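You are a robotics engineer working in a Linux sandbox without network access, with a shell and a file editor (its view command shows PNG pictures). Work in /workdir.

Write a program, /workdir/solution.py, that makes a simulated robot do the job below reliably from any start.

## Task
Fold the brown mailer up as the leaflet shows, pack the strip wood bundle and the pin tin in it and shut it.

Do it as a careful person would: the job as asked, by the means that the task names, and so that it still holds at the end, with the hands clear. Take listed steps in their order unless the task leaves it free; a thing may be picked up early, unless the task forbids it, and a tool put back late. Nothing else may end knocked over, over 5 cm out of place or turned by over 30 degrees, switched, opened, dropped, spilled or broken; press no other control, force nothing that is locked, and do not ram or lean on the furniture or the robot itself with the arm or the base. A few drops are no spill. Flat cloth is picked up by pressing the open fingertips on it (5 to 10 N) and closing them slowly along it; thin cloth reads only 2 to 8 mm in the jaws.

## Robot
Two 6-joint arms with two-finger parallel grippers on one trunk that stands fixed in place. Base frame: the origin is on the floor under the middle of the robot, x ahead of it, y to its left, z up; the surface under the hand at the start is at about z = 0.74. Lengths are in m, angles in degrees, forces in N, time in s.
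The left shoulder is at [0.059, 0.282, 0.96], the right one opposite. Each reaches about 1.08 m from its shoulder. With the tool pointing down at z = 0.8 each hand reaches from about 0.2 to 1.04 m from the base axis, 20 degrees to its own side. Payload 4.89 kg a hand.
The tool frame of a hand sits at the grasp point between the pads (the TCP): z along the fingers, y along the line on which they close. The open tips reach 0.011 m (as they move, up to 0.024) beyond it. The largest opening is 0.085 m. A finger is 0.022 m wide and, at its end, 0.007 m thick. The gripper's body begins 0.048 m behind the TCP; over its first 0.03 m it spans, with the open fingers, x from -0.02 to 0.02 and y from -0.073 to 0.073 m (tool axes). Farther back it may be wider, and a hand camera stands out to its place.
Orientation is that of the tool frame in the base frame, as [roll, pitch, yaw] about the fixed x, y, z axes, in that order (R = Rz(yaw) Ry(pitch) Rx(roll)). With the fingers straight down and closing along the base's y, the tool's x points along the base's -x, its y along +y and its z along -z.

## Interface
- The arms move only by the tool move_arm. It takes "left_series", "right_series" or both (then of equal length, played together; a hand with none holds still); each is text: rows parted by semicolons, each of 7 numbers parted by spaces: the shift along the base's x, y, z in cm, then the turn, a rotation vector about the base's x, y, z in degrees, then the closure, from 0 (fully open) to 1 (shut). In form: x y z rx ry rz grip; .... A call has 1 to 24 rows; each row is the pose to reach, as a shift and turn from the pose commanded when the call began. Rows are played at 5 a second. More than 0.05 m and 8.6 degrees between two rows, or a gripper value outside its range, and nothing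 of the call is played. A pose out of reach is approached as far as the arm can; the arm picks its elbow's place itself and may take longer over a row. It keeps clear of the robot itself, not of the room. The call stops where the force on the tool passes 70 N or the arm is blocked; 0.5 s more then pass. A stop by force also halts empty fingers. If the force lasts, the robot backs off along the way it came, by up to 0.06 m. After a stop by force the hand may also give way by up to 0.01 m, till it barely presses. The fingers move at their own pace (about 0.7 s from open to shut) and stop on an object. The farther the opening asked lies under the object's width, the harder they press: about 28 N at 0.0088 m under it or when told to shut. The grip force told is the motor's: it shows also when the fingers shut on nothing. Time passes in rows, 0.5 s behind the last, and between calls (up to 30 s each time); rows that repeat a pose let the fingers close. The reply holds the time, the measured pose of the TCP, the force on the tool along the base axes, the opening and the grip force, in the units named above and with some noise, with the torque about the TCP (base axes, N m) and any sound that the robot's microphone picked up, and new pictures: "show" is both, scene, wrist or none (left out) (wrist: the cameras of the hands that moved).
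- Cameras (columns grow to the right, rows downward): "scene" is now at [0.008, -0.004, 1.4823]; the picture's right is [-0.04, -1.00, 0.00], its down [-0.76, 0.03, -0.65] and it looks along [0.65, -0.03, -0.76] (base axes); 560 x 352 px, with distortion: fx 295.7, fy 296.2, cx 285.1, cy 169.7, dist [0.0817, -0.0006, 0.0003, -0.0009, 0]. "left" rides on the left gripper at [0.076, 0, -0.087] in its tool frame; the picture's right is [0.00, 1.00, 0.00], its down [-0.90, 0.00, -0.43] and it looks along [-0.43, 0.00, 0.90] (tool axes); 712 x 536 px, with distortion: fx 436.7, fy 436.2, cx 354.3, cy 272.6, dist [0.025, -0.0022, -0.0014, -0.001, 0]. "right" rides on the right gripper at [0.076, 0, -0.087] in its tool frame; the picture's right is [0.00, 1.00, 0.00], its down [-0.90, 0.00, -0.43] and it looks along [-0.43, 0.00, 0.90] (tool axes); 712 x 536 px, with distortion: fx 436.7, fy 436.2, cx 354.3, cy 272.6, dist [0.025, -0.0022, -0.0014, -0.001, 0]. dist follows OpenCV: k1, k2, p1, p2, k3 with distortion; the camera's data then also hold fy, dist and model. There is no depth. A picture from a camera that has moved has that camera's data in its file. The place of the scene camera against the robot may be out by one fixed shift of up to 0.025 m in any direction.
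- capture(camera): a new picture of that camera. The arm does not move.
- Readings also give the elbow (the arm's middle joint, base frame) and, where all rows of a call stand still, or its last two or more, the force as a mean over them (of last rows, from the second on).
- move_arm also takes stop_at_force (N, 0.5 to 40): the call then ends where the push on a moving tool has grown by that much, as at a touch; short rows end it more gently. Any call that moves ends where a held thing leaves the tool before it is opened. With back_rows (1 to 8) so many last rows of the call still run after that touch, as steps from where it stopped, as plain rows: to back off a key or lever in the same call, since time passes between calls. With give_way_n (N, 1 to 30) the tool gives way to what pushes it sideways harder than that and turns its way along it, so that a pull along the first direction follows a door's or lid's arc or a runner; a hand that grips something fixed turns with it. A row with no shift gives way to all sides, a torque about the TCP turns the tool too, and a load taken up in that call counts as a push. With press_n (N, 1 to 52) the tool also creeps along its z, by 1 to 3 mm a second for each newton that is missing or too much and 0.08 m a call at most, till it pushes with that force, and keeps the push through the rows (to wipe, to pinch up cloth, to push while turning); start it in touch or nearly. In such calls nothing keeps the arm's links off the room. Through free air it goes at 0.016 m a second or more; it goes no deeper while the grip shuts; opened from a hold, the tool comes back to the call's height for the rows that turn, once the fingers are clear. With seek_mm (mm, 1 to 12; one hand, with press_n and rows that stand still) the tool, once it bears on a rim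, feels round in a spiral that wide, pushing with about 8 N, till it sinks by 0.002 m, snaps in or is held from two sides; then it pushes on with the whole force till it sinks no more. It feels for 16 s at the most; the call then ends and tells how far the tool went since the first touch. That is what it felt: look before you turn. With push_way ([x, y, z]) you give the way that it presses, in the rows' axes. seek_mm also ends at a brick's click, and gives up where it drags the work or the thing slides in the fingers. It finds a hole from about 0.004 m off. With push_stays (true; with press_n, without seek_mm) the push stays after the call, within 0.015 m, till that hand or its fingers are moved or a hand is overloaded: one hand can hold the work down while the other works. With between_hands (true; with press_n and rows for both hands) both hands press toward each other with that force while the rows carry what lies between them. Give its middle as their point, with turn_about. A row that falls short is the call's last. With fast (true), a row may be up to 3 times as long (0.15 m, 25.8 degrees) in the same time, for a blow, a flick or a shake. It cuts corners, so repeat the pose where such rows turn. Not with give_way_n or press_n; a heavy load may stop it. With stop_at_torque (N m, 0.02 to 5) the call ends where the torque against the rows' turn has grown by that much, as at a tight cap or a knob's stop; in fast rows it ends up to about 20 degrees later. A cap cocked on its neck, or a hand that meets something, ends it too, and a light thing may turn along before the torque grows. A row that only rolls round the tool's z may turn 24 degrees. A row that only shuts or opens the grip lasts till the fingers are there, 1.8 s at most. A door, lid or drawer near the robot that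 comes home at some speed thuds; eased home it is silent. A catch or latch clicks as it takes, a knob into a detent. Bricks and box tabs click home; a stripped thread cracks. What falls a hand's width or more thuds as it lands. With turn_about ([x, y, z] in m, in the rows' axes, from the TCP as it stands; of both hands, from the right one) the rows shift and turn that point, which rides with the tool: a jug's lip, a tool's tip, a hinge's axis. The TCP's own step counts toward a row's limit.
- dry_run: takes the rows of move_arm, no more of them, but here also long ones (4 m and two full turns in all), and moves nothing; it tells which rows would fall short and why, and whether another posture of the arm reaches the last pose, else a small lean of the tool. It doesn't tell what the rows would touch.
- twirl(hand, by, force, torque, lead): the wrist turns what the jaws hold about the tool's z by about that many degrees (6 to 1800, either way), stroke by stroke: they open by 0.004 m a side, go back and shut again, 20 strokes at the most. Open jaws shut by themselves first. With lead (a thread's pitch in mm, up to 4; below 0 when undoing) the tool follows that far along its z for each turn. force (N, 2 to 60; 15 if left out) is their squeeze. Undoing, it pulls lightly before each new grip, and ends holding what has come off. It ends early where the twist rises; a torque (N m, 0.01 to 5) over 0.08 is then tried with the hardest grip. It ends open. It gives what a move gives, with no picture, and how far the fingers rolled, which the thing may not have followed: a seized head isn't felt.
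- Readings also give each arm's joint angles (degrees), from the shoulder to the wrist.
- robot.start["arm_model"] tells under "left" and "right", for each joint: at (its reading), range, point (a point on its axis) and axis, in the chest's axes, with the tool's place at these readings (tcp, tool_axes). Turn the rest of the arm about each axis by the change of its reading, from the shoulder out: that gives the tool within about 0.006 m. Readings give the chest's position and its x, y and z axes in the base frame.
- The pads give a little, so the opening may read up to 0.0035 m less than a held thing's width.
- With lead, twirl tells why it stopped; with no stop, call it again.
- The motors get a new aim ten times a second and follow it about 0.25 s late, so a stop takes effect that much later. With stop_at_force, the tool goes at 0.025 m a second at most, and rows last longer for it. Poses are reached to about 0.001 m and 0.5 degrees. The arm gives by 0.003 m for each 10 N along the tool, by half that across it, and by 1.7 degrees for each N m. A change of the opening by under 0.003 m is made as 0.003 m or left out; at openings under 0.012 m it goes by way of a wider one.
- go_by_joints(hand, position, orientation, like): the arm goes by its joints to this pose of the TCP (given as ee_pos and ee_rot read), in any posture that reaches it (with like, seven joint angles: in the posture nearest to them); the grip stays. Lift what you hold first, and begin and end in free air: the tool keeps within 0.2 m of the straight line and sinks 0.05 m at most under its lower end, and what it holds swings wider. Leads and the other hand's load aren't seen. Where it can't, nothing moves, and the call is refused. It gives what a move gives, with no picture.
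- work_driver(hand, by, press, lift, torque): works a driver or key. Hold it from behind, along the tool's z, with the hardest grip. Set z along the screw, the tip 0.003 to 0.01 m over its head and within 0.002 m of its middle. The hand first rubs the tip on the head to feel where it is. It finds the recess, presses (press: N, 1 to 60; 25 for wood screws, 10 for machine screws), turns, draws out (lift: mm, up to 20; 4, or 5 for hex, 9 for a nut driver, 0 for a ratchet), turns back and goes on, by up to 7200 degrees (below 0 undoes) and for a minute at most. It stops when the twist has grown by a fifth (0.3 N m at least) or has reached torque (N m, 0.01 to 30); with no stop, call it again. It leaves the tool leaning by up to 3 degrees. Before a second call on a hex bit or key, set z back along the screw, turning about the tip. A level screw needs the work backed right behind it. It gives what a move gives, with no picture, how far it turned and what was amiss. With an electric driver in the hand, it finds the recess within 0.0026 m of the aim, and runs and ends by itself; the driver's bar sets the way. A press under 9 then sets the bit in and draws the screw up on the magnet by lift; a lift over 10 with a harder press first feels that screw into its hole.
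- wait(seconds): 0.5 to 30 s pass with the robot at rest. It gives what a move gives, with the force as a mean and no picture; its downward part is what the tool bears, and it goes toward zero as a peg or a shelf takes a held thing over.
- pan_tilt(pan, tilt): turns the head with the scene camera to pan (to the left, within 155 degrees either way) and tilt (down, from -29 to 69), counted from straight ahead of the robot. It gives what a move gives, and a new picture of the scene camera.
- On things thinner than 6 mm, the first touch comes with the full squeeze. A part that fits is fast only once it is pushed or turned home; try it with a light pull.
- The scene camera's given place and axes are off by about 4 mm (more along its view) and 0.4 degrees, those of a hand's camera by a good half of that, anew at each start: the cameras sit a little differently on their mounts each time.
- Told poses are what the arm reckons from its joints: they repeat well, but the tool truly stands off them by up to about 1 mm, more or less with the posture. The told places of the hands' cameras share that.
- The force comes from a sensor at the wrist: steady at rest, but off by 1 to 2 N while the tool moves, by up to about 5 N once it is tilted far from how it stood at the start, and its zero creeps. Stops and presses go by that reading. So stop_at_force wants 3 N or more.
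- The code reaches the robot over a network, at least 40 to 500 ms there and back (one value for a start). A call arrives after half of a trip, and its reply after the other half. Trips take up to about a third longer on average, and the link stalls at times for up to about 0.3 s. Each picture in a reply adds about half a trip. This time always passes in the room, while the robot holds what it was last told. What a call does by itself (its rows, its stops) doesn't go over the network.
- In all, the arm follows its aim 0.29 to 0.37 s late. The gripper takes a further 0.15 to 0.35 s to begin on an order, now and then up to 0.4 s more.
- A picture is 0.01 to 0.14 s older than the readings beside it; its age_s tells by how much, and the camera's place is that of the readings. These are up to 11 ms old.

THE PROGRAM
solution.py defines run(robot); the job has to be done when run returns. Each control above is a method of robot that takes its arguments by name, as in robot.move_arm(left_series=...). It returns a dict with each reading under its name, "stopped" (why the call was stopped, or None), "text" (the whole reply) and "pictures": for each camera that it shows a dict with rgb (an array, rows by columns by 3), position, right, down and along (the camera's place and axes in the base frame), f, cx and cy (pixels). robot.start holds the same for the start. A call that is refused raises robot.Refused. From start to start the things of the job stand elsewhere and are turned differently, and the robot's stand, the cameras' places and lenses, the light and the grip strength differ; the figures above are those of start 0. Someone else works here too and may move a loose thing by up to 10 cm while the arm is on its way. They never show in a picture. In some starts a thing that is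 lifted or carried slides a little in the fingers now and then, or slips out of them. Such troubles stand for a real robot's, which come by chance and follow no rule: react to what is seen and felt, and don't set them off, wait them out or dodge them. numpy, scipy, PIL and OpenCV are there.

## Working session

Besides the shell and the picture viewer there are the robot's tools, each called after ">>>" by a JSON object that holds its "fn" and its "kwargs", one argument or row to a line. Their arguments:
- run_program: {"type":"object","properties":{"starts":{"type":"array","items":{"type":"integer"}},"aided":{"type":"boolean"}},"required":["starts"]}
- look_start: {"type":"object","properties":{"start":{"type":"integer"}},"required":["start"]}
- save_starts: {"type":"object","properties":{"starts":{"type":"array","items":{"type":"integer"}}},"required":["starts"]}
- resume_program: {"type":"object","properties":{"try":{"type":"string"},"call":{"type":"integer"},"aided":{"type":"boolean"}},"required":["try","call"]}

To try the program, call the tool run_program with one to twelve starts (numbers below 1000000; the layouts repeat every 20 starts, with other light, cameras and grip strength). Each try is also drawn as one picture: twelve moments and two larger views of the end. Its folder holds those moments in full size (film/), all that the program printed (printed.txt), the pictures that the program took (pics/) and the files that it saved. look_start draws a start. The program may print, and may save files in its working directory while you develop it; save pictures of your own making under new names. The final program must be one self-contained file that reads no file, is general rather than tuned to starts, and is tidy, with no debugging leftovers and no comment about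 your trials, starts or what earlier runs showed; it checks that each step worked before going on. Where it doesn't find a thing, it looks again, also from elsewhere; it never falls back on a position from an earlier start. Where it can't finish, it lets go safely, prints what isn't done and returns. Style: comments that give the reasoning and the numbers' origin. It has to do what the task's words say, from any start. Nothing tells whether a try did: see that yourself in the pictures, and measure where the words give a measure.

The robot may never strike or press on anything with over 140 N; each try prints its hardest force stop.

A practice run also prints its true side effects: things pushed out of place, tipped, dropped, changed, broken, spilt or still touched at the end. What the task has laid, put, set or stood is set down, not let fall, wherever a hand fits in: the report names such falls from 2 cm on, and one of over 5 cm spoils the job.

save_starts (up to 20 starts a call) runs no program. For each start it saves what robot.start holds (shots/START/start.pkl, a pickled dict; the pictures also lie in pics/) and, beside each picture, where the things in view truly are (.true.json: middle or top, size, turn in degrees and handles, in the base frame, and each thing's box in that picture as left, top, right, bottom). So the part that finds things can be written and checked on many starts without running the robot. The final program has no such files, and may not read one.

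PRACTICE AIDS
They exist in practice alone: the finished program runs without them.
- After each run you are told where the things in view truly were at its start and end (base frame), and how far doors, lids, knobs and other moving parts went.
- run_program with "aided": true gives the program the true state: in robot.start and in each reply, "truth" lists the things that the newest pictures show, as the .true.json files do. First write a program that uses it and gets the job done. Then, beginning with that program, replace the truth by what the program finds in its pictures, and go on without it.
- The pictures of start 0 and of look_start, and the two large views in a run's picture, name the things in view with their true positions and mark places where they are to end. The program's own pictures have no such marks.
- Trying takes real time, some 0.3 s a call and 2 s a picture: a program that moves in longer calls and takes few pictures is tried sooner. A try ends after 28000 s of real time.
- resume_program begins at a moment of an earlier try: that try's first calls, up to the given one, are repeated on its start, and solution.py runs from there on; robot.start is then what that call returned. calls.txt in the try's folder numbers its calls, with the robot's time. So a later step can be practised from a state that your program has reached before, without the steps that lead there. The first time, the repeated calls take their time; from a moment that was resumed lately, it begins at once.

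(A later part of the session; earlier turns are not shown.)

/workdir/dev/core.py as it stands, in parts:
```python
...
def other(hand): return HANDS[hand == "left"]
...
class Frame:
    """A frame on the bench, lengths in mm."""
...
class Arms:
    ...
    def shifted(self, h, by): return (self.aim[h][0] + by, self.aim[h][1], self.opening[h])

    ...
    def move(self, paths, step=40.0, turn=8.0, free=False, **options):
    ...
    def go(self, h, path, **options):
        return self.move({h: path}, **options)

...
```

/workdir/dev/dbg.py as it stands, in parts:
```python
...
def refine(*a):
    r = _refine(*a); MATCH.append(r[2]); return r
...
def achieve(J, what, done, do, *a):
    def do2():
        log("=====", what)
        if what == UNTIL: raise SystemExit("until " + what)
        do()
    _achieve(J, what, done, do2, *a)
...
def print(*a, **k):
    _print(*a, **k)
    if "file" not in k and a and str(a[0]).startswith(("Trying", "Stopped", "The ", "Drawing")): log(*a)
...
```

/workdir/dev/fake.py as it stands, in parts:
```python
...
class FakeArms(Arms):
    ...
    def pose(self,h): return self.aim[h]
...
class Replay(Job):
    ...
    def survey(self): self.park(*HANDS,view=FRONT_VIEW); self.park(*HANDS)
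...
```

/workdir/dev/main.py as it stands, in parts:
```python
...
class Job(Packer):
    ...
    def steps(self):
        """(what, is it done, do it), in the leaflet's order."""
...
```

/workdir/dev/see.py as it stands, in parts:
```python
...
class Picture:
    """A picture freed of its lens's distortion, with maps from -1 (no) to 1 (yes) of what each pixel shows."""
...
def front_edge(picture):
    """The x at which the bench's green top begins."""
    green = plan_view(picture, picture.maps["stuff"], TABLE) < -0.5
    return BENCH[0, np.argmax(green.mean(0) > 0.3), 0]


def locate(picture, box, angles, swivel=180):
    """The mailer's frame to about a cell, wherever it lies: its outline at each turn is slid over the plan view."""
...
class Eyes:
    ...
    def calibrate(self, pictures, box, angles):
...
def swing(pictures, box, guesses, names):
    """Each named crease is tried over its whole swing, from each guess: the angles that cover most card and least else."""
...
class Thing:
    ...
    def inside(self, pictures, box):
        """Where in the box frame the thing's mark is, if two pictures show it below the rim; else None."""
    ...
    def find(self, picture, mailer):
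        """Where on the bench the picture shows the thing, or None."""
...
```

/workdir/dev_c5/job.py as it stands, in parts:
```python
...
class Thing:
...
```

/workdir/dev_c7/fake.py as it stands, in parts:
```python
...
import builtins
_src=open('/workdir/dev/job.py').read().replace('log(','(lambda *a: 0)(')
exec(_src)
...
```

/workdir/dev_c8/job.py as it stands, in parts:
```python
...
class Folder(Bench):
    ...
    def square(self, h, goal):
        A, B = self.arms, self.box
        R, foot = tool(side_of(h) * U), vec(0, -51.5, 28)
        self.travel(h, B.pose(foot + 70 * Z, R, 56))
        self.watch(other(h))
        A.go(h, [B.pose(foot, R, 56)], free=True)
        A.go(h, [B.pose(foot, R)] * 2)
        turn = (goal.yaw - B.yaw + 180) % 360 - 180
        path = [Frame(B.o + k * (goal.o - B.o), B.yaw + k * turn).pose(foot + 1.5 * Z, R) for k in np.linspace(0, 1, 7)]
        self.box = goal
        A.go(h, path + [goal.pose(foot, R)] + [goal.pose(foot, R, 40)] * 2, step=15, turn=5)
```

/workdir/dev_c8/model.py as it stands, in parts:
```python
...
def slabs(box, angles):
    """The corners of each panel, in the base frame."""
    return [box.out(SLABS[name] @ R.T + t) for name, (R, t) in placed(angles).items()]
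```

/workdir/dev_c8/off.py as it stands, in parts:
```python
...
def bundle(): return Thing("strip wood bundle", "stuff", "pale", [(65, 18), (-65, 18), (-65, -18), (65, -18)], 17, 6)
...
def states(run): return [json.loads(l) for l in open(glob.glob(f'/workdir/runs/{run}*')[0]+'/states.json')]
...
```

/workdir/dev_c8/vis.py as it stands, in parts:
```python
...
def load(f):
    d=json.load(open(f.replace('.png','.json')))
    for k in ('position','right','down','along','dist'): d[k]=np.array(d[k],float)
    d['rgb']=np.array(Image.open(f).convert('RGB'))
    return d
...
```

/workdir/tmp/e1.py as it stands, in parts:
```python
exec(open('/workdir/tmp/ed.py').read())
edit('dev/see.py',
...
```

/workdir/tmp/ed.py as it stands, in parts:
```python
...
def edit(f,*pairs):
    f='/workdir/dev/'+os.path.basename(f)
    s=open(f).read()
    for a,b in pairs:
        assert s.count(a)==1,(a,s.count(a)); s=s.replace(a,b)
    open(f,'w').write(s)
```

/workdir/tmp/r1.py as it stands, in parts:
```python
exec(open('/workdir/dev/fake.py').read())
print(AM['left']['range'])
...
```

>>> {"fn": "run_program", "kwargs": {
  "starts": [28,32,33,37,38,39],
  "aided": true
}}

```text
start 28: the program ran to its end; ended at 719 s after 342 calls; force stops 0; side effects: none; picture: runs/062_start28/film.png
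truly, at the start (base frame, m): brown mailer middle [0.645, -0.105, 0.741], turned -117.0 degrees; strip wood bundle middle [0.702, 0.224, 0.749], turned 10.0 degrees; brown mailer inside top [0.648, -0.107, 0.743], turned -117.0 degrees; pin tin middle [0.649, -0.343, 0.749], turned -117.0 degrees; brown mailer right lid wing middle [0.742, -0.273, 0.741], turned to 0.0 degrees (shut 90.0, open 0.0); brown mailer right back ear middle [0.665, -0.244, 0.741], turned to 0.0 degrees (shut 90.0, open 0.0); brown mailer right inner wall middle [0.558, -0.277, 0.741], turned to -0.0 degrees (shut 90.0, open 0.0); brown mailer left front ear middle [0.624, 0.034, 0.741], turned to -0.0 degrees (shut 90.0, open 0.0); brown mailer right wall top middle [0.572, -0.248, 0.741], turned to -0.0 degrees (shut 90.0, open 0.0); brown mailer right outer wall middle [0.588, -0.218, 0.741], turned to -0.0 degrees (shut 90.0, open 0.0); brown mailer left inner wall middle [0.732, 0.068, 0.741], turned to -0.0 degrees (shut 90.0, open 0.0); brown mailer left wall top middle [0.717, 0.038, 0.741], turned to -0.0 degrees (shut 90.0, open 0.0); brown mailer left outer wall middle [0.702, 0.008, 0.741], turned to -0.0 degrees (shut 90.0, open 0.0); brown mailer front wall middle [0.572, -0.068, 0.741], turned to 0.0 degrees (shut 90.0, open 0.0); brown mailer lid middle [0.79, -0.178, 0.741], turned to -0.0 degrees (shut 90.0, open 0.0); brown mailer tuck flap middle [0.858, -0.212, 0.741], turned to -0.0 degrees (shut 90.0, open 0.0)
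truly, at the end (base frame, m): brown mailer left wall top middle [0.593, 0.096, 0.802], turned to 93.2 degrees (shut 90.0, open 0.0); brown mailer right wall top middle [0.599, -0.089, 0.802], turned to 94.1 degrees (shut 90.0, open 0.0); brown mailer left lid wing middle [0.595, 0.088, 0.778], turned to 89.0 degrees (shut 90.0, open 0.0); brown mailer right lid wing middle [0.6, -0.082, 0.778], turned to 89.0 degrees (shut 90.0, open 0.0); brown mailer left outer wall middle [0.593, 0.099, 0.772], turned to 89.6 degrees (shut 90.0, open 0.0); brown mailer right outer wall middle [0.599, -0.093, 0.772], turned to 89.6 degrees (shut 90.0, open 0.0); brown mailer left inner wall middle [0.593, 0.092, 0.772], turned to 86.1 degrees (shut 90.0, open 0.0); brown mailer right inner wall middle [0.599, -0.086, 0.772], turned to 85.2 degrees (shut 90.0, open 0.0); brown mailer lid middle [0.596, 0.003, 0.8], turned to 91.5 degrees (shut 90.0, open 0.0); brown mailer front wall middle [0.544, 0.002, 0.772], turned to 89.3 degrees (shut 90.0, open 0.0); brown mailer tuck flap middle [0.547, 0.002, 0.771], turned to 88.1 degrees (shut 90.0, open 0.0); brown mailer back wall middle [0.647, 0.005, 0.772], turned to 91.1 degrees (shut 90.0, open 0.0)
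truly, parts that move: brown mailer right lid wing turns from 90 (shut) to 0 (open) degrees: 0 at the start, 0 to 160.7 on the way, 89 at the end; brown mailer right back ear turns from 90 (shut) to 0 (open) degrees: 0 at the start, -78.6 to 159.1 on the way, 89.5 at the end; brown mailer right inner wall turns from 90 (shut) to 0 (open) degrees: -0 at the start, -0 to 110.2 on the way, 85.2 at the end; brown mailer left front ear turns from 90 (shut) to 0 (open) degrees: -0 at the start, -77.2 to 158.1 on the way, 89.5 at the end; brown mailer right wall top turns from 90 (shut) to 0 (open) degrees: -0 at the start, -0 to 98.9 on the way, 94.1 at the end; brown mailer right outer wall turns from 90 (shut) to 0 (open) degrees: -0 at the start, -0 to 90.4 on the way, 89.6 at the end; brown mailer left inner wall turns from 90 (shut) to 0 (open) degrees: -0 at the start, -0 to 110.5 on the way, 86.1 at the end; brown mailer left wall top turns from 90 (shut) to 0 (open) degrees: -0 at the start, -0 to 98.8 on the way, 93.2 at the end
  STOP carry stopped in row 6 (left hand): the held thing left the tool; the commanded pose is now
Trying to set the strip wood bundle aside: stopped in row 6 (left hand): the held thing left the tool; the commanded pose is now the measured one
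The mailer is folded, packed and shut.

start 32: the program ran to its end; ended at 714 s after 354 calls; force stops 0; side effects: none; picture: runs/062_start32/film.png
truly, at the start (base frame, m): brown mailer middle [0.428, -0.107, 0.741], turned -125.0 degrees; strip wood bundle middle [0.513, 0.22, 0.749], turned 19.0 degrees; brown mailer inside top [0.432, -0.109, 0.743], turned -125.0 degrees; pin tin middle [0.482, -0.365, 0.749], turned -122.0 degrees; brown mailer left inner wall middle [0.539, 0.051, 0.741], turned to -0.0 degrees (shut 90.0, open 0.0); brown mailer left wall top middle [0.52, 0.024, 0.741], turned to -0.0 degrees (shut 90.0, open 0.0); brown mailer left outer wall middle [0.501, -0.003, 0.741], turned to -0.0 degrees (shut 90.0, open 0.0); brown mailer tuck flap middle [0.625, -0.244, 0.741], turned to -0.0 degrees (shut 90.0, open 0.0); brown mailer right lid wing middle [0.501, -0.288, 0.741], turned to 0.0 degrees (shut 90.0, open 0.0); brown mailer left back ear middle [0.56, -0.059, 0.741], turned to 0.0 degrees (shut 90.0, open 0.0); brown mailer lid middle [0.562, -0.2, 0.741], turned to -0.0 degrees (shut 90.0, open 0.0); brown mailer left front ear middle [0.428, 0.033, 0.741], turned to -0.0 degrees (shut 90.0, open 0.0); brown mailer left lid wing middle [0.623, -0.112, 0.741], turned to 0.0 degrees (shut 90.0, open 0.0); brown mailer right back ear middle [0.429, -0.248, 0.741], turned to 0.0 degrees (shut 90.0, open 0.0); leaflet middle [0.849, -0.181, 0.873], turned -109.0 degrees; brown mailer back wall middle [0.496, -0.154, 0.741], turned to -0.0 degrees (shut 90.0, open 0.0)
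truly, at the end (base frame, m): brown mailer left wall top middle [0.496, 0.032, 0.802], turned to 94.0 degrees (shut 90.0, open 0.0); brown mailer right wall top middle [0.501, -0.154, 0.802], turned to 93.5 degrees (shut 90.0, open 0.0); brown mailer left lid wing middle [0.498, 0.024, 0.778], turned to 89.0 degrees (shut 90.0, open 0.0); brown mailer right lid wing middle [0.502, -0.146, 0.778], turned to 89.0 degrees (shut 90.0, open 0.0); brown mailer left outer wall middle [0.496, 0.035, 0.772], turned to 89.6 degrees (shut 90.0, open 0.0); brown mailer right outer wall middle [0.501, -0.157, 0.772], turned to 89.6 degrees (shut 90.0, open 0.0); brown mailer left inner wall middle [0.496, 0.028, 0.772], turned to 85.3 degrees (shut 90.0, open 0.0); brown mailer right inner wall middle [0.5, -0.15, 0.772], turned to 85.8 degrees (shut 90.0, open 0.0); brown mailer lid middle [0.499, -0.061, 0.8], turned to 91.5 degrees (shut 90.0, open 0.0); brown mailer front wall middle [0.447, -0.062, 0.772], turned to 89.3 degrees (shut 90.0, open 0.0); brown mailer tuck flap middle [0.45, -0.062, 0.771], turned to 88.1 degrees (shut 90.0, open 0.0); brown mailer back wall middle [0.549, -0.06, 0.772], turned to 91.1 degrees (shut 90.0, open 0.0)
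truly, parts that move: brown mailer left inner wall turns from 90 (shut) to 0 (open) degrees: -0 at the start, -0 to 110.5 on the way, 85.3 at the end; brown mailer left wall top turns from 90 (shut) to 0 (open) degrees: -0 at the start, -0 to 98.9 on the way, 94 at the end; brown mailer left outer wall turns from 90 (shut) to 0 (open) degrees: -0 at the start, -0 to 90.4 on the way, 89.6 at the end; brown mailer tuck flap turns from 90 (shut) to 0 (open) degrees: -0 at the start, -0 to 122.5 on the way, 88.1 at the end; brown mailer right lid wing turns from 90 (shut) to 0 (open) degrees: 0 at the start, -3.1 to 162.9 on the way, 89 at the end; brown mailer left back ear turns from 90 (shut) to 0 (open) degrees: 0 at the start, -78.3 to 164.1 on the way, 89.5 at the end; brown mailer lid turns from 90 (shut) to 0 (open) degrees: -0 at the start, -78.1 to 91.5 on the way, 91.5 at the end; brown mailer left front ear turns from 90 (shut) to 0 (open) degrees: -0 at the start, -77.6 to 159.6 on the way, 89.5 at the end
The mailer is folded, packed and shut.

start 33: the program ran to its end; ended at 706 s after 329 calls; force stops 0; side effects: none; picture: runs/062_start33/film.png
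truly, at the start (base frame, m): brown mailer middle [0.592, -0.023, 0.741], turned -120.0 degrees; strip wood bundle middle [0.542, 0.222, 0.749], turned 132.0 degrees; brown mailer inside top [0.595, -0.025, 0.743], turned -120.0 degrees; pin tin middle [0.613, -0.415, 0.749], turned -112.0 degrees; brown mailer left front ear middle [0.579, 0.117, 0.741], turned to -0.0 degrees (shut 90.0, open 0.0); brown mailer front wall middle [0.521, 0.018, 0.741], turned to 0.0 degrees (shut 90.0, open 0.0); brown mailer left outer wall middle [0.655, 0.086, 0.741], turned to -0.0 degrees (shut 90.0, open 0.0); brown mailer left wall top middle [0.672, 0.116, 0.741], turned to -0.0 degrees (shut 90.0, open 0.0); brown mailer left inner wall middle [0.688, 0.144, 0.741], turned to -0.0 degrees (shut 90.0, open 0.0); brown mailer left back ear middle [0.719, 0.036, 0.741], turned to 0.0 degrees (shut 90.0, open 0.0); brown mailer back wall middle [0.663, -0.064, 0.741], turned to -0.0 degrees (shut 90.0, open 0.0); brown mailer right front ear middle [0.465, -0.083, 0.741], turned to -0.0 degrees (shut 90.0, open 0.0); brown mailer right outer wall middle [0.529, -0.133, 0.741], turned to -0.0 degrees (shut 90.0, open 0.0); brown mailer right lid wing middle [0.68, -0.197, 0.741], turned to 0.0 degrees (shut 90.0, open 0.0); brown mailer left lid wing middle [0.786, -0.012, 0.741], turned to 0.0 degrees (shut 90.0, open 0.0); brown mailer right back ear middle [0.604, -0.163, 0.741], turned to 0.0 degrees (shut 90.0, open 0.0)
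truly, at the end (base frame, m): brown mailer left wall top middle [0.538, 0.057, 0.802], turned to 94.0 degrees (shut 90.0, open 0.0); brown mailer right wall top middle [0.544, -0.128, 0.802], turned to 93.5 degrees (shut 90.0, open 0.0); brown mailer left lid wing middle [0.539, 0.05, 0.778], turned to 89.0 degrees (shut 90.0, open 0.0); brown mailer right lid wing middle [0.545, -0.12, 0.778], turned to 89.0 degrees (shut 90.0, open 0.0); brown mailer left outer wall middle [0.538, 0.061, 0.772], turned to 89.6 degrees (shut 90.0, open 0.0); brown mailer right outer wall middle [0.545, -0.131, 0.772], turned to 89.6 degrees (shut 90.0, open 0.0); brown mailer left inner wall middle [0.538, 0.054, 0.772], turned to 85.3 degrees (shut 90.0, open 0.0); brown mailer right inner wall middle [0.544, -0.124, 0.772], turned to 85.8 degrees (shut 90.0, open 0.0); brown mailer lid middle [0.541, -0.035, 0.8], turned to 91.5 degrees (shut 90.0, open 0.0); brown mailer front wall middle [0.489, -0.037, 0.772], turned to 89.3 degrees (shut 90.0, open 0.0); brown mailer tuck flap middle [0.492, -0.037, 0.771], turned to 88.1 degrees (shut 90.0, open 0.0); brown mailer back wall middle [0.592, -0.033, 0.772], turned to 91.1 degrees (shut 90.0, open 0.0)
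truly, parts that move: brown mailer left front ear turns from 90 (shut) to 0 (open) degrees: -0 at the start, -76.8 to 159 on the way, 89.4 at the end; brown mailer front wall turns from 90 (shut) to 0 (open) degrees: 0 at the start, 0 to 161.7 on the way, 89.3 at the end; brown mailer left outer wall turns from 90 (shut) to 0 (open) degrees: -0 at the start, -0 to 90.4 on the way, 89.6 at the end; brown mailer left wall top turns from 90 (shut) to 0 (open) degrees: -0 at the start, -0 to 98.5 on the way, 94 at the end; brown mailer left inner wall turns from 90 (shut) to 0 (open) degrees: -0 at the start, -0 to 110.2 on the way, 85.3 at the end; brown mailer left back ear turns from 90 (shut) to 0 (open) degrees: 0 at the start, -77.5 to 164.2 on the way, 89.5 at the end; brown mailer back wall turns from 90 (shut) to 0 (open) degrees: -0 at the start, -0 to 161.1 on the way, 91.1 at the end; brown mailer right front ear turns from 90 (shut) to 0 (open) degrees: -0 at the start, -78.9 to 162.6 on the way, 89.5 at the end
The mailer is folded, packed and shut.

start 37: the program ran to its end; ended at 697 s after 350 calls; force stops 0; side effects: none; picture: runs/062_start37/film.png
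truly, at the start (base frame, m): brown mailer middle [0.595, -0.174, 0.741], turned -100.0 degrees; strip wood bundle middle [0.709, 0.169, 0.749], turned -167.0 degrees; brown mailer inside top [0.599, -0.174, 0.743], turned -100.0 degrees; pin tin middle [0.646, -0.425, 0.749], turned -69.0 degrees; brown mailer left inner wall middle [0.627, 0.017, 0.741], turned to -0.0 degrees (shut 90.0, open 0.0); brown mailer left wall top middle [0.622, -0.016, 0.741], turned to -0.0 degrees (shut 90.0, open 0.0); brown mailer left front ear middle [0.535, -0.047, 0.741], turned to -0.0 degrees (shut 90.0, open 0.0); brown mailer left outer wall middle [0.616, -0.049, 0.741], turned to -0.0 degrees (shut 90.0, open 0.0); brown mailer right inner wall middle [0.562, -0.364, 0.741], turned to -0.0 degrees (shut 90.0, open 0.0); brown mailer left back ear middle [0.693, -0.074, 0.741], turned to 0.0 degrees (shut 90.0, open 0.0); brown mailer right wall top middle [0.568, -0.332, 0.741], turned to -0.0 degrees (shut 90.0, open 0.0); brown mailer right back ear middle [0.655, -0.301, 0.741], turned to 0.0 degrees (shut 90.0, open 0.0); brown mailer right outer wall middle [0.573, -0.298, 0.741], turned to -0.0 degrees (shut 90.0, open 0.0); brown mailer front wall middle [0.514, -0.16, 0.741], turned to 0.0 degrees (shut 90.0, open 0.0); brown mailer right lid wing middle [0.737, -0.306, 0.741], turned to 0.0 degrees (shut 90.0, open 0.0); brown mailer right front ear middle [0.496, -0.273, 0.741], turned to -0.0 degrees (shut 90.0, open 0.0)
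truly, at the end (base frame, m): brown mailer left wall top middle [0.596, 0.097, 0.802], turned to 93.3 degrees (shut 90.0, open 0.0); brown mailer right wall top middle [0.6, -0.088, 0.802], turned to 94.0 degrees (shut 90.0, open 0.0); brown mailer left lid wing middle [0.597, 0.089, 0.778], turned to 89.0 degrees (shut 90.0, open 0.0); brown mailer left outer wall middle [0.595, 0.1, 0.772], turned to 89.6 degrees (shut 90.0, open 0.0); brown mailer right lid wing middle [0.601, -0.08, 0.778], turned to 89.0 degrees (shut 90.0, open 0.0); brown mailer right outer wall middle [0.6, -0.092, 0.772], turned to 89.6 degrees (shut 90.0, open 0.0); brown mailer left inner wall middle [0.596, 0.093, 0.772], turned to 86.0 degrees (shut 90.0, open 0.0); brown mailer right inner wall middle [0.6, -0.084, 0.772], turned to 85.3 degrees (shut 90.0, open 0.0); brown mailer lid middle [0.598, 0.004, 0.8], turned to 91.5 degrees (shut 90.0, open 0.0); brown mailer front wall middle [0.546, 0.003, 0.772], turned to 89.3 degrees (shut 90.0, open 0.0); brown mailer tuck flap middle [0.549, 0.003, 0.771], turned to 88.1 degrees (shut 90.0, open 0.0); brown mailer back wall middle [0.649, 0.006, 0.772], turned to 91.1 degrees (shut 90.0, open 0.0)
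truly, parts that move: brown mailer left inner wall turns from 90 (shut) to 0 (open) degrees: -0 at the start, -0 to 110.6 on the way, 86 at the end; brown mailer left wall top turns from 90 (shut) to 0 (open) degrees: -0 at the start, -0 to 95 on the way, 93.3 at the end; brown mailer left front ear turns from 90 (shut) to 0 (open) degrees: -0 at the start, -76.5 to 158.7 on the way, 89.4 at the end; brown mailer left outer wall turns from 90 (shut) to 0 (open) degrees: -0 at the start, -0 to 90.4 on the way, 89.6 at the end; brown mailer right inner wall turns from 90 (shut) to 0 (open) degrees: -0 at the start, -0 to 110.2 on the way, 85.3 at the end; brown mailer left back ear turns from 90 (shut) to 0 (open) degrees: 0 at the start, -77.2 to 164.1 on the way, 89.5 at the end; brown mailer right wall top turns from 90 (shut) to 0 (open) degrees: -0 at the start, -0 to 98.8 on the way, 94 at the end; brown mailer right back ear turns from 90 (shut) to 0 (open) degrees: 0 at the start, -77.2 to 160.3 on the way, 89.5 at the end
Trying to set the strip wood bundle aside: the strip wood bundle isn't in the fingers
  STOP square out of reach
  TXT right hand out of reach, approached as far as the arm can: row 10 (row 10: the arm would meet the other arm; short by 0.004 m and 0.0 degrees)
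Trying to set the mailer square: out of reach
The mailer is folded, packed and shut.

start 38: the program ran to its end; ended at 738 s after 331 calls; force stops 0; side effects: none; picture: runs/062_start38/film.png
truly, at the start (base frame, m): brown mailer middle [0.58, -0.063, 0.741], turned -55.0 degrees; strip wood bundle middle [0.602, 0.25, 0.749], turned 82.0 degrees; brown mailer inside top [0.584, -0.061, 0.743], turned -55.0 degrees; pin tin middle [0.677, -0.352, 0.749], turned -96.0 degrees; brown mailer left back ear middle [0.58, 0.078, 0.741], turned to 0.0 degrees (shut 90.0, open 0.0); brown mailer left inner wall middle [0.469, 0.095, 0.741], turned to -0.0 degrees (shut 90.0, open 0.0); brown mailer left wall top middle [0.488, 0.068, 0.741], turned to -0.0 degrees (shut 90.0, open 0.0); brown mailer left outer wall middle [0.507, 0.041, 0.741], turned to -0.0 degrees (shut 90.0, open 0.0); brown mailer left lid wing middle [0.652, 0.118, 0.741], turned to 0.0 degrees (shut 90.0, open 0.0); brown mailer left front ear middle [0.448, -0.015, 0.741], turned to -0.0 degrees (shut 90.0, open 0.0); brown mailer right front ear middle [0.581, -0.203, 0.741], turned to -0.0 degrees (shut 90.0, open 0.0); brown mailer back wall middle [0.647, -0.016, 0.741], turned to -0.0 degrees (shut 90.0, open 0.0); brown mailer lid middle [0.713, 0.031, 0.741], turned to -0.0 degrees (shut 90.0, open 0.0); brown mailer front wall middle [0.513, -0.11, 0.741], turned to 0.0 degrees (shut 90.0, open 0.0); brown mailer right outer wall middle [0.653, -0.166, 0.741], turned to -0.0 degrees (shut 90.0, open 0.0); brown mailer right wall top middle [0.673, -0.194, 0.741], turned to -0.0 degrees (shut 90.0, open 0.0)
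truly, at the end (base frame, m): brown mailer left wall top middle [0.596, 0.093, 0.802], turned to 93.5 degrees (shut 90.0, open 0.0); brown mailer right wall top middle [0.596, -0.093, 0.802], turned to 93.9 degrees (shut 90.0, open 0.0); brown mailer left lid wing middle [0.597, 0.085, 0.778], turned to 89.0 degrees (shut 90.0, open 0.0); brown mailer right lid wing middle [0.597, -0.085, 0.778], turned to 89.0 degrees (shut 90.0, open 0.0); brown mailer left outer wall middle [0.596, 0.096, 0.772], turned to 89.6 degrees (shut 90.0, open 0.0); brown mailer right outer wall middle [0.596, -0.096, 0.772], turned to 89.6 degrees (shut 90.0, open 0.0); brown mailer left inner wall middle [0.596, 0.089, 0.772], turned to 85.8 degrees (shut 90.0, open 0.0); brown mailer right inner wall middle [0.596, -0.089, 0.772], turned to 85.4 degrees (shut 90.0, open 0.0); brown mailer lid middle [0.596, 0.0, 0.8], turned to 91.5 degrees (shut 90.0, open 0.0); brown mailer front wall middle [0.544, 0.0, 0.772], turned to 89.3 degrees (shut 90.0, open 0.0); brown mailer tuck flap middle [0.547, 0.0, 0.771], turned to 88.1 degrees (shut 90.0, open 0.0); brown mailer back wall middle [0.647, 0.0, 0.772], turned to 91.1 degrees (shut 90.0, open 0.0)
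truly, parts that move: brown mailer left back ear turns from 90 (shut) to 0 (open) degrees: 0 at the start, -78.2 to 162.9 on the way, 89.5 at the end; brown mailer left inner wall turns from 90 (shut) to 0 (open) degrees: -0 at the start, -0 to 110.9 on the way, 85.8 at the end; brown mailer left wall top turns from 90 (shut) to 0 (open) degrees: -0 at the start, -0 to 94.9 on the way, 93.5 at the end; brown mailer left outer wall turns from 90 (shut) to 0 (open) degrees: -0 at the start, -0 to 90.4 on the way, 89.6 at the end; brown mailer left lid wing turns from 90 (shut) to 0 (open) degrees: 0 at the start, -2.7 to 160 on the way, 89 at the end; brown mailer left front ear turns from 90 (shut) to 0 (open) degrees: -0 at the start, -78.9 to 158 on the way, 89.5 at the end; brown mailer right front ear turns from 90 (shut) to 0 (open) degrees: -0 at the start, -78.4 to 165.7 on the way, 89.5 at the end; brown mailer back wall turns from 90 (shut) to 0 (open) degrees: -0 at the start, -0 to 161.3 on the way, 91.1 at the end
The mailer is folded, packed and shut.

start 39: the program ran to its end; ended at 674 s after 332 calls; force stops 0; side effects: none; picture: runs/062_start39/film.png
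truly, at the start (base frame, m): brown mailer middle [0.527, -0.079, 0.741], turned -65.0 degrees; strip wood bundle middle [0.632, 0.282, 0.749], turned -148.0 degrees; brown mailer inside top [0.531, -0.078, 0.743], turned -65.0 degrees; pin tin middle [0.624, -0.351, 0.749], turned -85.0 degrees; brown mailer left back ear middle [0.553, 0.059, 0.741], turned to 0.0 degrees (shut 90.0, open 0.0); brown mailer left inner wall middle [0.447, 0.097, 0.741], turned to -0.0 degrees (shut 90.0, open 0.0); brown mailer left lid wing middle [0.631, 0.085, 0.741], turned to 0.0 degrees (shut 90.0, open 0.0); brown mailer left wall top middle [0.461, 0.067, 0.741], turned to -0.0 degrees (shut 90.0, open 0.0); brown mailer left outer wall middle [0.475, 0.036, 0.741], turned to -0.0 degrees (shut 90.0, open 0.0); brown mailer right inner wall middle [0.607, -0.255, 0.741], turned to -0.0 degrees (shut 90.0, open 0.0); brown mailer right wall top middle [0.594, -0.225, 0.741], turned to -0.0 degrees (shut 90.0, open 0.0); brown mailer back wall middle [0.602, -0.045, 0.741], turned to -0.0 degrees (shut 90.0, open 0.0); brown mailer left front ear middle [0.406, -0.008, 0.741], turned to -0.0 degrees (shut 90.0, open 0.0); brown mailer lid middle [0.675, -0.012, 0.741], turned to -0.0 degrees (shut 90.0, open 0.0); brown mailer right outer wall middle [0.58, -0.194, 0.741], turned to -0.0 degrees (shut 90.0, open 0.0); brown mailer right front ear middle [0.502, -0.217, 0.741], turned to -0.0 degrees (shut 90.0, open 0.0)
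truly, at the end (base frame, m): brown mailer left wall top middle [0.544, 0.068, 0.802], turned to 94.1 degrees (shut 90.0, open 0.0); brown mailer right wall top middle [0.557, -0.117, 0.802], turned to 93.8 degrees (shut 90.0, open 0.0); brown mailer left lid wing middle [0.546, 0.06, 0.778], turned to 89.0 degrees (shut 90.0, open 0.0); brown mailer right lid wing middle [0.558, -0.109, 0.778], turned to 89.0 degrees (shut 90.0, open 0.0); brown mailer left outer wall middle [0.544, 0.071, 0.772], turned to 89.6 degrees (shut 90.0, open 0.0); brown mailer right outer wall middle [0.558, -0.12, 0.772], turned to 89.6 degrees (shut 90.0, open 0.0); brown mailer right inner wall middle [0.557, -0.113, 0.772], turned to 85.5 degrees (shut 90.0, open 0.0); brown mailer left inner wall middle [0.544, 0.064, 0.772], turned to 85.2 degrees (shut 90.0, open 0.0); brown mailer lid middle [0.551, -0.025, 0.8], turned to 91.5 degrees (shut 90.0, open 0.0); brown mailer front wall middle [0.499, -0.028, 0.772], turned to 89.3 degrees (shut 90.0, open 0.0); brown mailer tuck flap middle [0.502, -0.028, 0.771], turned to 88.1 degrees (shut 90.0, open 0.0); brown mailer back wall middle [0.601, -0.021, 0.772], turned to 91.1 degrees (shut 90.0, open 0.0)
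truly, parts that move: brown mailer left back ear turns from 90 (shut) to 0 (open) degrees: 0 at the start, -78.8 to 165.5 on the way, 89.5 at the end; brown mailer left inner wall turns from 90 (shut) to 0 (open) degrees: -0 at the start, -0 to 103.8 on the way, 85.2 at the end; brown mailer left lid wing turns from 90 (shut) to 0 (open) degrees: 0 at the start, 0 to 161.8 on the way, 89 at the end; brown mailer left wall top turns from 90 (shut) to 0 (open) degrees: -0 at the start, -0 to 98.6 on the way, 94.1 at the end; brown mailer left outer wall turns from 90 (shut) to 0 (open) degrees: -0 at the start, -0 to 90.4 on the way, 89.6 at the end; brown mailer right inner wall turns from 90 (shut) to 0 (open) degrees: -0 at the start, -0 to 110.3 on the way, 85.5 at the end; brown mailer right wall top turns from 90 (shut) to 0 (open) degrees: -0 at the start, -0 to 99.1 on the way, 93.8 at the end; brown mailer back wall turns from 90 (shut) to 0 (open) degrees: -0 at the start, -0 to 161.5 on the way, 91.1 at the end
The mailer is folded, packed and shut.
```

```bash
cd /workdir; grep -c "leant" runs/062*/log.txt; for r in 28 32 33 37 38 39; do echo "## $r"; grep -h "TXT" runs/062_start$r/log.txt | sed 's/[0-9.]\+/N/g' | sort | uniq -c | cut -c1-140; grep -E "fits|resync.* [0-9]{2}\." runs/062_start$r/log.txt | grep fits | cut -c1-140; grep "true" runs/062_start$r/log.txt | tail -4 | sed -E 's/.*(G[^ ]* LF.*)/\1/'; done; sed -n 1,60p runs/062_start37/log.txt | grep -v "pic " | cut -c1-140
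```

```text
runs/062_start28/log.txt:0
runs/062_start32/log.txt:0
runs/062_start33/log.txt:0
runs/062_start37/log.txt:0
runs/062_start38/log.txt:0
runs/062_start39/log.txt:0
## 28
      2   TXT heard: click
G81/83 LF-29/63 str [-1. 31. 12.] pin [  0. -16.  12.]
G81/83 LF1/63 str [-1. 31. 12.] pin [  1. -15.  12.]
G88/88 LF40/63 str [-1. 31. 12.] pin [  0. -16.  12.]
G89/89 LF92/88 str [-1. 31. 12.] pin [  0. -16.  12.]
## 32
      2   TXT heard: click
G82/84 LF-27/63 str [ 1. 32. 12.] pin [ -1. -14.  12.]
G82/84 LF3/63 str [ 0. 32. 12.] pin [ -0. -14.  12.]
G88/88 LF41/63 str [ 0. 31. 12.] pin [ -1. -15.  12.]
G89/89 LF92/88 str [ 0. 31. 12.] pin [ -1. -15.  12.]
## 33
      2   TXT heard: click
G83/83 LF-27/64 str [-1. 30. 12.] pin [ -0. -15.  12.]
G83/83 LF3/64 str [-1. 30. 12.] pin [ -1. -15.  12.]
G88/88 LF40/64 str [-2. 30. 12.] pin [ -0. -15.  12.]
G89/89 LF92/88 str [-2. 31. 12.] pin [ -0. -14.  12.]
## 37
      2   TXT heard: click
      1   TXT right hand out of reach, approached as far as the arm can: row N (row N: the arm would meet the other arm; short by N m and N 
G83/84 LF-29/63 str [-2. 30. 12.] pin [ -0. -17.  12.]
G83/83 LF1/63 str [-2. 30. 12.] pin [ -0. -17.  12.]
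G88/88 LF42/63 str [-2. 29. 12.] pin [  0. -19.  12.]
G89/89 LF92/88 str [-2. 30. 12.] pin [ -0. -18.  12.]
## 38
      2   TXT heard: click
G83/84 LF-28/64 str [-1. 31. 12.] pin [ -1. -14.  12.]
G83/84 LF2/64 str [-1. 31. 12.] pin [ -1. -14.  12.]
G88/88 LF41/64 str [-1. 31. 12.] pin [ -1. -14.  12.]
G89/89 LF92/88 str [-1. 30. 12.] pin [ -0. -15.  12.]
## 39
      2   TXT heard: click
G84/82 LF-29/64 str [ 0. 31. 12.] pin [  0. -15.  12.]
G83/82 LF1/64 str [-0. 31. 12.] pin [  0. -15.  12.]
G88/88 LF40/64 str [ 0. 31. 12.] pin [  1. -16.  12.]
G89/89 LF92/88 str [-0. 30. 12.] pin [  0. -16.  12.]
    2 park:520 l -140.5 -73.7 321.9 F 0 0 -0 g85.2  
    2 park:520 r 156.8 -32.3 321.2 F 1 0 0 g85.2  
    5 park:520 l -189.5 -54.3 327.2 F 1 -1 -0 g85.2  
    5 park:520 r 197.1 -0.4 327.0 F -1 -0 -0 g85.2  
   5 0.85 596,-174,-100 W0/0 E0/0/0/0 L0/0/0 R0/0/0 G0/0 LF0/0 
     true 595,-174,-100 W0/0 E0/0/0/0 L0/0/0 R0/0/0 G?/0 LF?/? str [-357.   54.    9.] pin [239.  92.   9.]
      strip woo [-355.   53.] 111 err [-2. -2.]
      pin tin [238.  93.] 100 err [1. 1.]
===== set the strip wood bundle aside
      strip woo [-355.   53.] 111 err [-2. -2.]
   10 take:1008 l -355.2 52.8 87.1 F 1 0 0 g85.2  
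   11 take:1016 l -356.5 56.1 32.2 F 0 0 1 g68.4  
   13 take:1017 T l -356.6 56.7 12.0 F 0 0 0 g68.4  
   14 take:1019 l -356.7 56.4 5.1 F 1 1 -0 g26.0  
Trying to set the strip wood bundle aside: the strip wood bundle isn't in the fingers
   16 let_go:1171 l -356.7 56.9 55.2 F 0 1 -1 g26.0  
   19 park:520 l -187.9 -59.5 326.6 F 0 -1 0 g84.8  
  19 0.96 596,-174,-100 W0/0 E0/0/0/0 L0/0/0 R0/0/0 G0/0 LF0/0 
     true 595,-174,-100 W0/? E0/0/0/0 L0/0/0 R0/0/0 G?/0 LF?/? str [-401.   16.    9.] pin [239.  92.   9.]
===== set the strip wood bundle aside
      strip woo [-398.   16.] 110 err [-1. -3.]
   23 take:1008 l -398.4 15.6 86.8 F 1 0 0 g84.8  
   25 take:1016 l -400.4 18.5 32.0 F 0 1 0 g68.0  
   27 take:1017 T l -401.4 18.6 11.6 F 0 0 0 g68.0  
   28 take:1019 l -401.3 18.5 4.8 F 0 0 -0 g36.4  
   30 carry:1029 l -546.6 -9.7 17.0 F -0 0 -1 g36.4  
   32 carry:1030 T l -546.6 -10.2 4.5 F 0 0 1 g36.4  
   34 carry:1034 l -546.7 -10.1 5.2 F 1 -0 0 g41.2  
   37 park:520 l -187.9 -60.1 326.3 F -0 -0 -1 g85.2  
      strip woo [-542.  -13.] 112 err [-2. -4.]
  37 0.96 596,-174,-100 W0/0 E0/0/0/0 L0/0/0 R0/0/0 G0/0 LF0/0 
     true 595,-174,-100 W0/? E0/0/0/0 L0/0/0 R0/0/0 G?/0 LF?/? str [-546.  -13.    9.] pin [239.  92.   9.]
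===== fold the front wall up
   41 hold:639 r -8.1 22.0 105.1 F -0 0 0 g0.0  
   42 hold:642 r -7.9 22.4 14.8 F -0 -0 1 g0.0  
   45 hold:643 T r -8.1 22.5 6.5 F -0 -0 2 g0.0 | 
   46 hold:645 P r -7.6 22.5 4.6 F 1 -10 37 g0.0  
   49 get_under:662 l -42.6 -132.2 5.2 F 0 0 1 g30.0  
   51 get_under:663 T l -43.4 -132.3 1.0 F 0 0 0 g30.0 | 
   53 get_under:665 l -42.4 -130.9 1.0 F 0 -0 1 g30.0  
   54 get_under:667 T l -42.6 -129.0 0.9 F 1 0 1 g30.0 | 
```

```bash
cd /workdir; sed -n 1,48p runs/062_start28/log.txt | grep -v "pic " | cut -c1-170; grep -n -B6 -A8 "out of reach" runs/062_start37/log.txt | grep -v "pic " | cut -c1-150 | head -30
```

```text
    3 park:520 l -106.9 -118.3 321.5 F 1 -1 -0 g85.2  
    3 park:520 r 157.6 22.4 322.6 F 0 0 -0 g85.2  
    6 park:520 l -159.6 -116.1 327.0 F 1 -2 1 g85.2  
    6 park:520 r 185.8 68.2 327.0 F 0 0 -1 g85.2  
   6 0.94 643,-104,-117 W0/0 E0/0/0/0 L0/0/0 R0/0/0 G0/0 LF0/0 
     true 645,-105,-117 W0/0 E0/?/0/0 L0/0/0 R0/0/0 G?/0 LF0/0 str [-319.  -95.    9.] pin [211. 113.   9.]
      strip woo [-320.  -97.] 126 err [-1.  2.]
      pin tin [210. 110.] 117 err [-2.  2.]
===== set the strip wood bundle aside
      strip woo [-320.  -97.] 126 err [-1.  1.]
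   11 take:1008 l -320.3 -96.8 86.3 F 0 -1 0 g85.2  
   13 take:1016 l -318.0 -96.7 32.3 F 0 -0 0 g68.4  
   15 take:1017 T l -319.0 -95.9 12.1 F 1 -1 1 g68.4  
   16 take:1019 l -318.9 -96.0 5.2 F 1 -0 1 g36.4  
   18 carry:1029 l -439.9 -158.5 17.2 F 1 -1 -0 g26.0 | 
  STOP carry stopped in row 6 (left hand): the held thing left the tool; the commanded pose is now
Trying to set the strip wood bundle aside: stopped in row 6 (left hand): the held thing left the tool; the commanded pose is now the measured one
   20 let_go:1171 l -440.1 -158.7 67.1 F 1 -1 -1 g26.0  
   23 park:520 l -162.0 -112.4 326.5 F -0 -1 -0 g84.8  
   24 park:520 r 186.6 63.8 327.1 F -0 0 -1 g85.2  
  24 0.96 643,-104,-117 W0/0 E0/0/0/0 L0/0/0 R0/0/0 G0/0 LF0/0 
     true 645,-105,-117 W0/0 E0/?/0/0 L0/0/0 R0/0/0 G?/0 LF?/? str [-375. -126.    9.] pin [211. 113.   9.]
===== set the strip wood bundle aside
      strip woo [-378. -128.] 126 err [-1.  3.]
   28 take:1008 l -377.8 -128.6 87.1 F 1 -1 0 g84.8  
   30 take:1016 l -375.8 -127.3 32.2 F 1 -1 -0 g68.0  
   32 take:1017 T l -375.7 -126.9 12.3 F 0 0 1 g68.0  
   34 take:1019 l -375.8 -127.0 5.4 F 0 -0 1 g36.4  
   35 carry:1029 l -444.7 -162.5 16.7 F 1 -0 -0 g36.4  
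   38 carry:1030 T l -445.3 -162.2 5.2 F 1 -2 4 g36.4  
   39 carry:1034 l -445.4 -162.0 5.6 F 0 -0 1 g41.2  
   43 park:520 l -162.2 -112.1 326.9 F 1 -1 -0 g84.8  
      strip woo [-448. -163.] 127 err [-0.  2.]
77-===== set the mailer square
78-   85 square:980 r -0.2 -51.3 97.5 F 0 1 0 g56.4  F=88 LFE=-39 RFE=-40
80-   86 square:982 r -0.1 -51.5 28.3 F -0 -0 0 g56.4  F=88 LFE=-39 RFE=-40
81-   88 square:983 r 0.1 -51.2 27.9 F 0 1 0 g2.8  F=90 LFE=-39 RFE=-40
82-   90 square:987 r 46.1 -47.1 30.5 F 0 -0 -0 g2.8 | F=90 LFE=-39 RFE=-40
83:  STOP square out of reach
84:  TXT right hand out of reach, approached as far as the arm can: row 10 (row 10: the arm would meet the other arm; short by 0.004 m and 0.0 degrees
85:Trying to set the mailer square: out of reach
86-   92 park:520 l -195.0 -26.7 326.4 F 1 -1 -0 g85.2  F=90 LFE=-39 RFE=-40
87-   94 let_go:1171 r 46.1 -46.6 80.1 F 0 1 -1 g40.0  F=88 LFE=-39 RFE=-40
88-   96 park:520 r 195.9 -27.0 327.8 F -1 0 -1 g85.2  F=88 LFE=-39 RFE=-40
91-  96 0.96 586,-47,-93 W88/0 E-38/0/-39/0 L0/0/0 R0/0/0 G0/0 LF0/0 
92-     true 585,-47,-93 W88/0 E-39/0/-40/0 L0/0/0 R0/0/0 G?/? LF?/? str [-418.   67.    9.] pin [374.  80.   9.]
93-===== set the mailer square
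```

```bash
cd /workdir; python3 - <<'E'
exec(open('tmp/ed.py').read())
edit('dev/job.py',('''        A.go(h, path + [goal.pose(foot, R)] + [goal.pose(foot, R, 40)] * 2, step=15, turn=5)''',
'''        A.move({h: path + [goal.pose(foot, R)] + [goal.pose(foot, R, 40)] * 2, other(h): [A.shifted(other(h), goal.o - B.o)]}, step=15, turn=5)'''))
E
cat > dev/same.py <<'E'
# digest of all motions (offline replay) and of perception on saved pictures: python3 dev/same.py
exec(open('/workdir/dev/fake.py').read())
import hashlib, glob
from PIL import Image
for i in (0,6,12,17,18):
    J=Replay(i); J.survey()
    for step in J.steps(): J.achieve(*step,J.make_room)
    a=np.array([np.r_[p,R.ravel(),o] for _,poses,_ in J.arms.log for p,R,o in poses.values()])
    print(i,a.shape,'%.4f'%np.abs(a*np.linspace(1,2,len(a))[:,None]).sum())
def pic(f):
    d=json.load(open(f.replace('.png','.json'))); d['rgb']=np.array(Image.open(f).convert('RGB')); return Picture(f[:-4].split('_')[-1],d,np.zeros(6))
J=Replay(3); p=pic('/workdir/shots/3/pics/000_scene.png'); B=locate(p,Frame((600,0,740),-90),J.angles); E=Eyes(None); B,m=E.calibrate([p],B,J.angles)
print(B.o,B.yaw,m,front_edge(p),[(f.o,f.yaw) for t in (J.bundle,J.tin) for f in [Thing.find(t,p,slabs(B,J.angles))]])
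S=[json.loads(l) for l in open('/workdir/runs/062_start39/states.json')]
fs=[f for f in sorted(glob.glob('/workdir/runs/062_start39/pics/*.png')) if '/000' not in f]
for s in (S[-12],S[-5],S[-1]):
    P=[pic(f) for f in fs[s['pic']-2:s['pic']]]; B=Frame(s['box'][:3],s['box'][3]); g={**s['angles'],'lid':20}
    B,a,m=refine(P,B,swing(P,B,[g,s['angles']],['lid','flap']),['lid','flap']); print(B.o,m,sum(a.values()),J.tin.inside(P,B),J.bundle.inside(P,B))
E
python3 dev/same.py | tee tmp/base.txt; rm -rf dev_c8; cp -r dev dev_c8
```

```text
0 (3864, 13) 9464996.9385
6 (3898, 13) 9023487.0413
12 (3976, 13) 9173865.8377
17 (3894, 13) 9579832.6331
18 (3854, 13) 9438781.8243
[637.61732513 -15.70364801 740.        ] -114.37968687243817 0.8928571428571429 515.0 [(array([669.13671591, 283.94535845, 740.        ]), np.float64(150.56652198411757)), (array([ 708.39803366, -328.70860944,  740.        ]), np.float64(0.035762111971986386))]
[538.31042021 -26.4140222  740.        ] 0.7539432176656151 1047.7405048611945 None None
[545.63122726 -24.51346749 740.        ] 0.7941176470588235 1205.378505475176 [ -0.37507216 -13.86414346  15.        ] [-1.08462118e-02  3.14759329e+01  1.70000000e+01]
[551.32898968 -24.81456708 740.        ] 0.8249158249158249 1421.2834152829862 None None
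```

```bash
cd /workdir; grep -h "STOP" runs/05[2-7]*/log.txt runs/062*/log.txt | sed 's/[0-9.]\+/N/g; s/(left\|(right/(H/; s/STOP [a-z_]* //' | sort | uniq -c | sort -rn | head; sed -n '/lock the left/,/lift\|lock the right/p' runs/062_start39/log.txt | grep -v "pic \|park" | cut -c1-125 | head -24
```

```text
     56   stopped in row N (H hand): the held thing left the tool; the commanded pose is now
     41   stopped in row N (H hand): the held thing left the tool; the commanded pose is no
      6   stopped in row N (H hand): the held thing left the tool; the commanded pose is n
      4   stopped in row N (H hand): the arm was blocked; the commanded pose is now the me
      3   stopped in row N (H hand): the arm was blocked (forearm on something outside); th
      3   out of reach
      2   stopped in row N (H hand): the force on the tool passed its limit at N N (the re
      1   stopped in row N (H hand): the arm was blocked; the commanded pose is now the mea
===== lock the left side wall
  332 hold_ears:797 r 95.9 0.4 99.2 F 0 -0 0 g53.1  B=70 F=79 LBE=85 LFE=81 lid=-34 RBE=82 RFE=84 RI=1 RO=40 RT=1 RW=1
  333 hold_ears:800 r 95.5 -0.1 67.6 F 0 0 0 g53.1  B=70 F=79 LBE=85 LFE=81 lid=-34 RBE=82 RFE=84 RI=1 RO=40 RT=1 RW=1
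  336 hold_ears:801 T r 95.8 -0.3 59.9 F 0 -0 1 g53.1 | B=70 F=79 LBE=85 LFE=81 lid=-34 RBE=82 RFE=84 RI=1 RO=40 RT=1 RW=1
  338 hold_ears:802 r 95.9 -0.3 55.8 F 0 -2 3 g33.6  B=78 F=79 LBE=85 LFE=81 lid=-34 RBE=82 RFE=84 RI=1 RO=40 RT=1 RW=1
  355 hold_ears:803 r 95.7 0.0 50.0 F 0 -0 4 g13.2  B=87 F=85 LBE=85 LFE=81 lid=-34 RBE=83 RFE=84 RI=1 RO=40 RT=1 RW=1
  357 hold_ears:804 P r 96.3 1.3 47.9 F -1 0 8 g13.2  B=89 F=87 LBE=85 LFE=81 lid=-34 RBE=82 RFE=84 RI=1 RO=34 RT=1 RW=1
  361 roll_side:842 l -246.6 18.2 67.8 F 0 1 -0 g64.5  B=90 F=88 LI=1 LO=38 LT=1 lid=-34 RBE=82 RFE=84 RI=1 RO=30 RT=1 RW=1
  366 roll_side:843 l -103.9 18.0 106.7 F -2 1 1 g63.9  LBE=90 LFE=90 LI=13 LO=90 LT=24 RBE=84 RFE=85 RI=1 RO=29 RT=1 RW=1
  371 roll_side:844 l -80.6 17.5 13.7 F 1 0 1 g32.4  B=91 LBE=90 LFE=90 LI=56 LO=90 LT=99 RBE=84 RFE=85 RI=1 RO=28 RT=1 RW=1
  374 lock_side:857 l -88.6 17.6 11.9 F 2 -0 3 g15.6  LBE=89 LFE=89 LI=101 LO=89 LT=72 RBE=84 RFE=84 RI=1 RO=27 RT=1 RW=1
  377 lock_side:858 l -89.8 18.0 22.9 F 1 -0 0 g14.4  B=91 LBE=89 LFE=89 LI=103 LO=90 LT=71 RBE=84 RFE=84 RI=1 RO=27 RT=1 RW=
  382 lock_side:861 l -91.9 17.4 22.3 F 0 1 1 g9.6  B=90 F=89 LBE=90 LFE=90 LI=104 LO=90 LT=76 lid=-35 RBE=83 RFE=84
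  386 lock_side:862 P l -91.1 15.6 13.1 F 0 -5 34 g12.3  B=90 F=89 LBE=90 LFE=89 LI=85 LO=90 LT=95 lid=-35 RBE=83 RFE=84
  TXT heard: click
   resync left [-0.3 -0.4 -3.2]
  388 lock_side:863 l -89.1 17.6 19.8 F 1 1 -0 g15.3  B=90 F=89 LBE=89 LFE=89 LI=86 LO=90 LT=94 lid=-35 RBE=83 RFE=84
  390 lock_side:866 l -84.2 17.8 99.9 F 1 0 -0 g26.4  B=90 F=89 LBE=89 LFE=89 LI=86 LO=90 LT=94 lid=-35 RBE=83 RFE=84
 393 0.93 535,-32,-90 W89/90 E92/90/79/85 L88/91/91 R30/1/1 G0/1 LF-34/0 
     true 535,-32,-90 W?/? E89/?/84/83 L90/94/86 R?/1/1 G0/1 LF-35/0 str [-368.   96.    9.] pin [319.  88.   9.]
===== lock the right side wall
```

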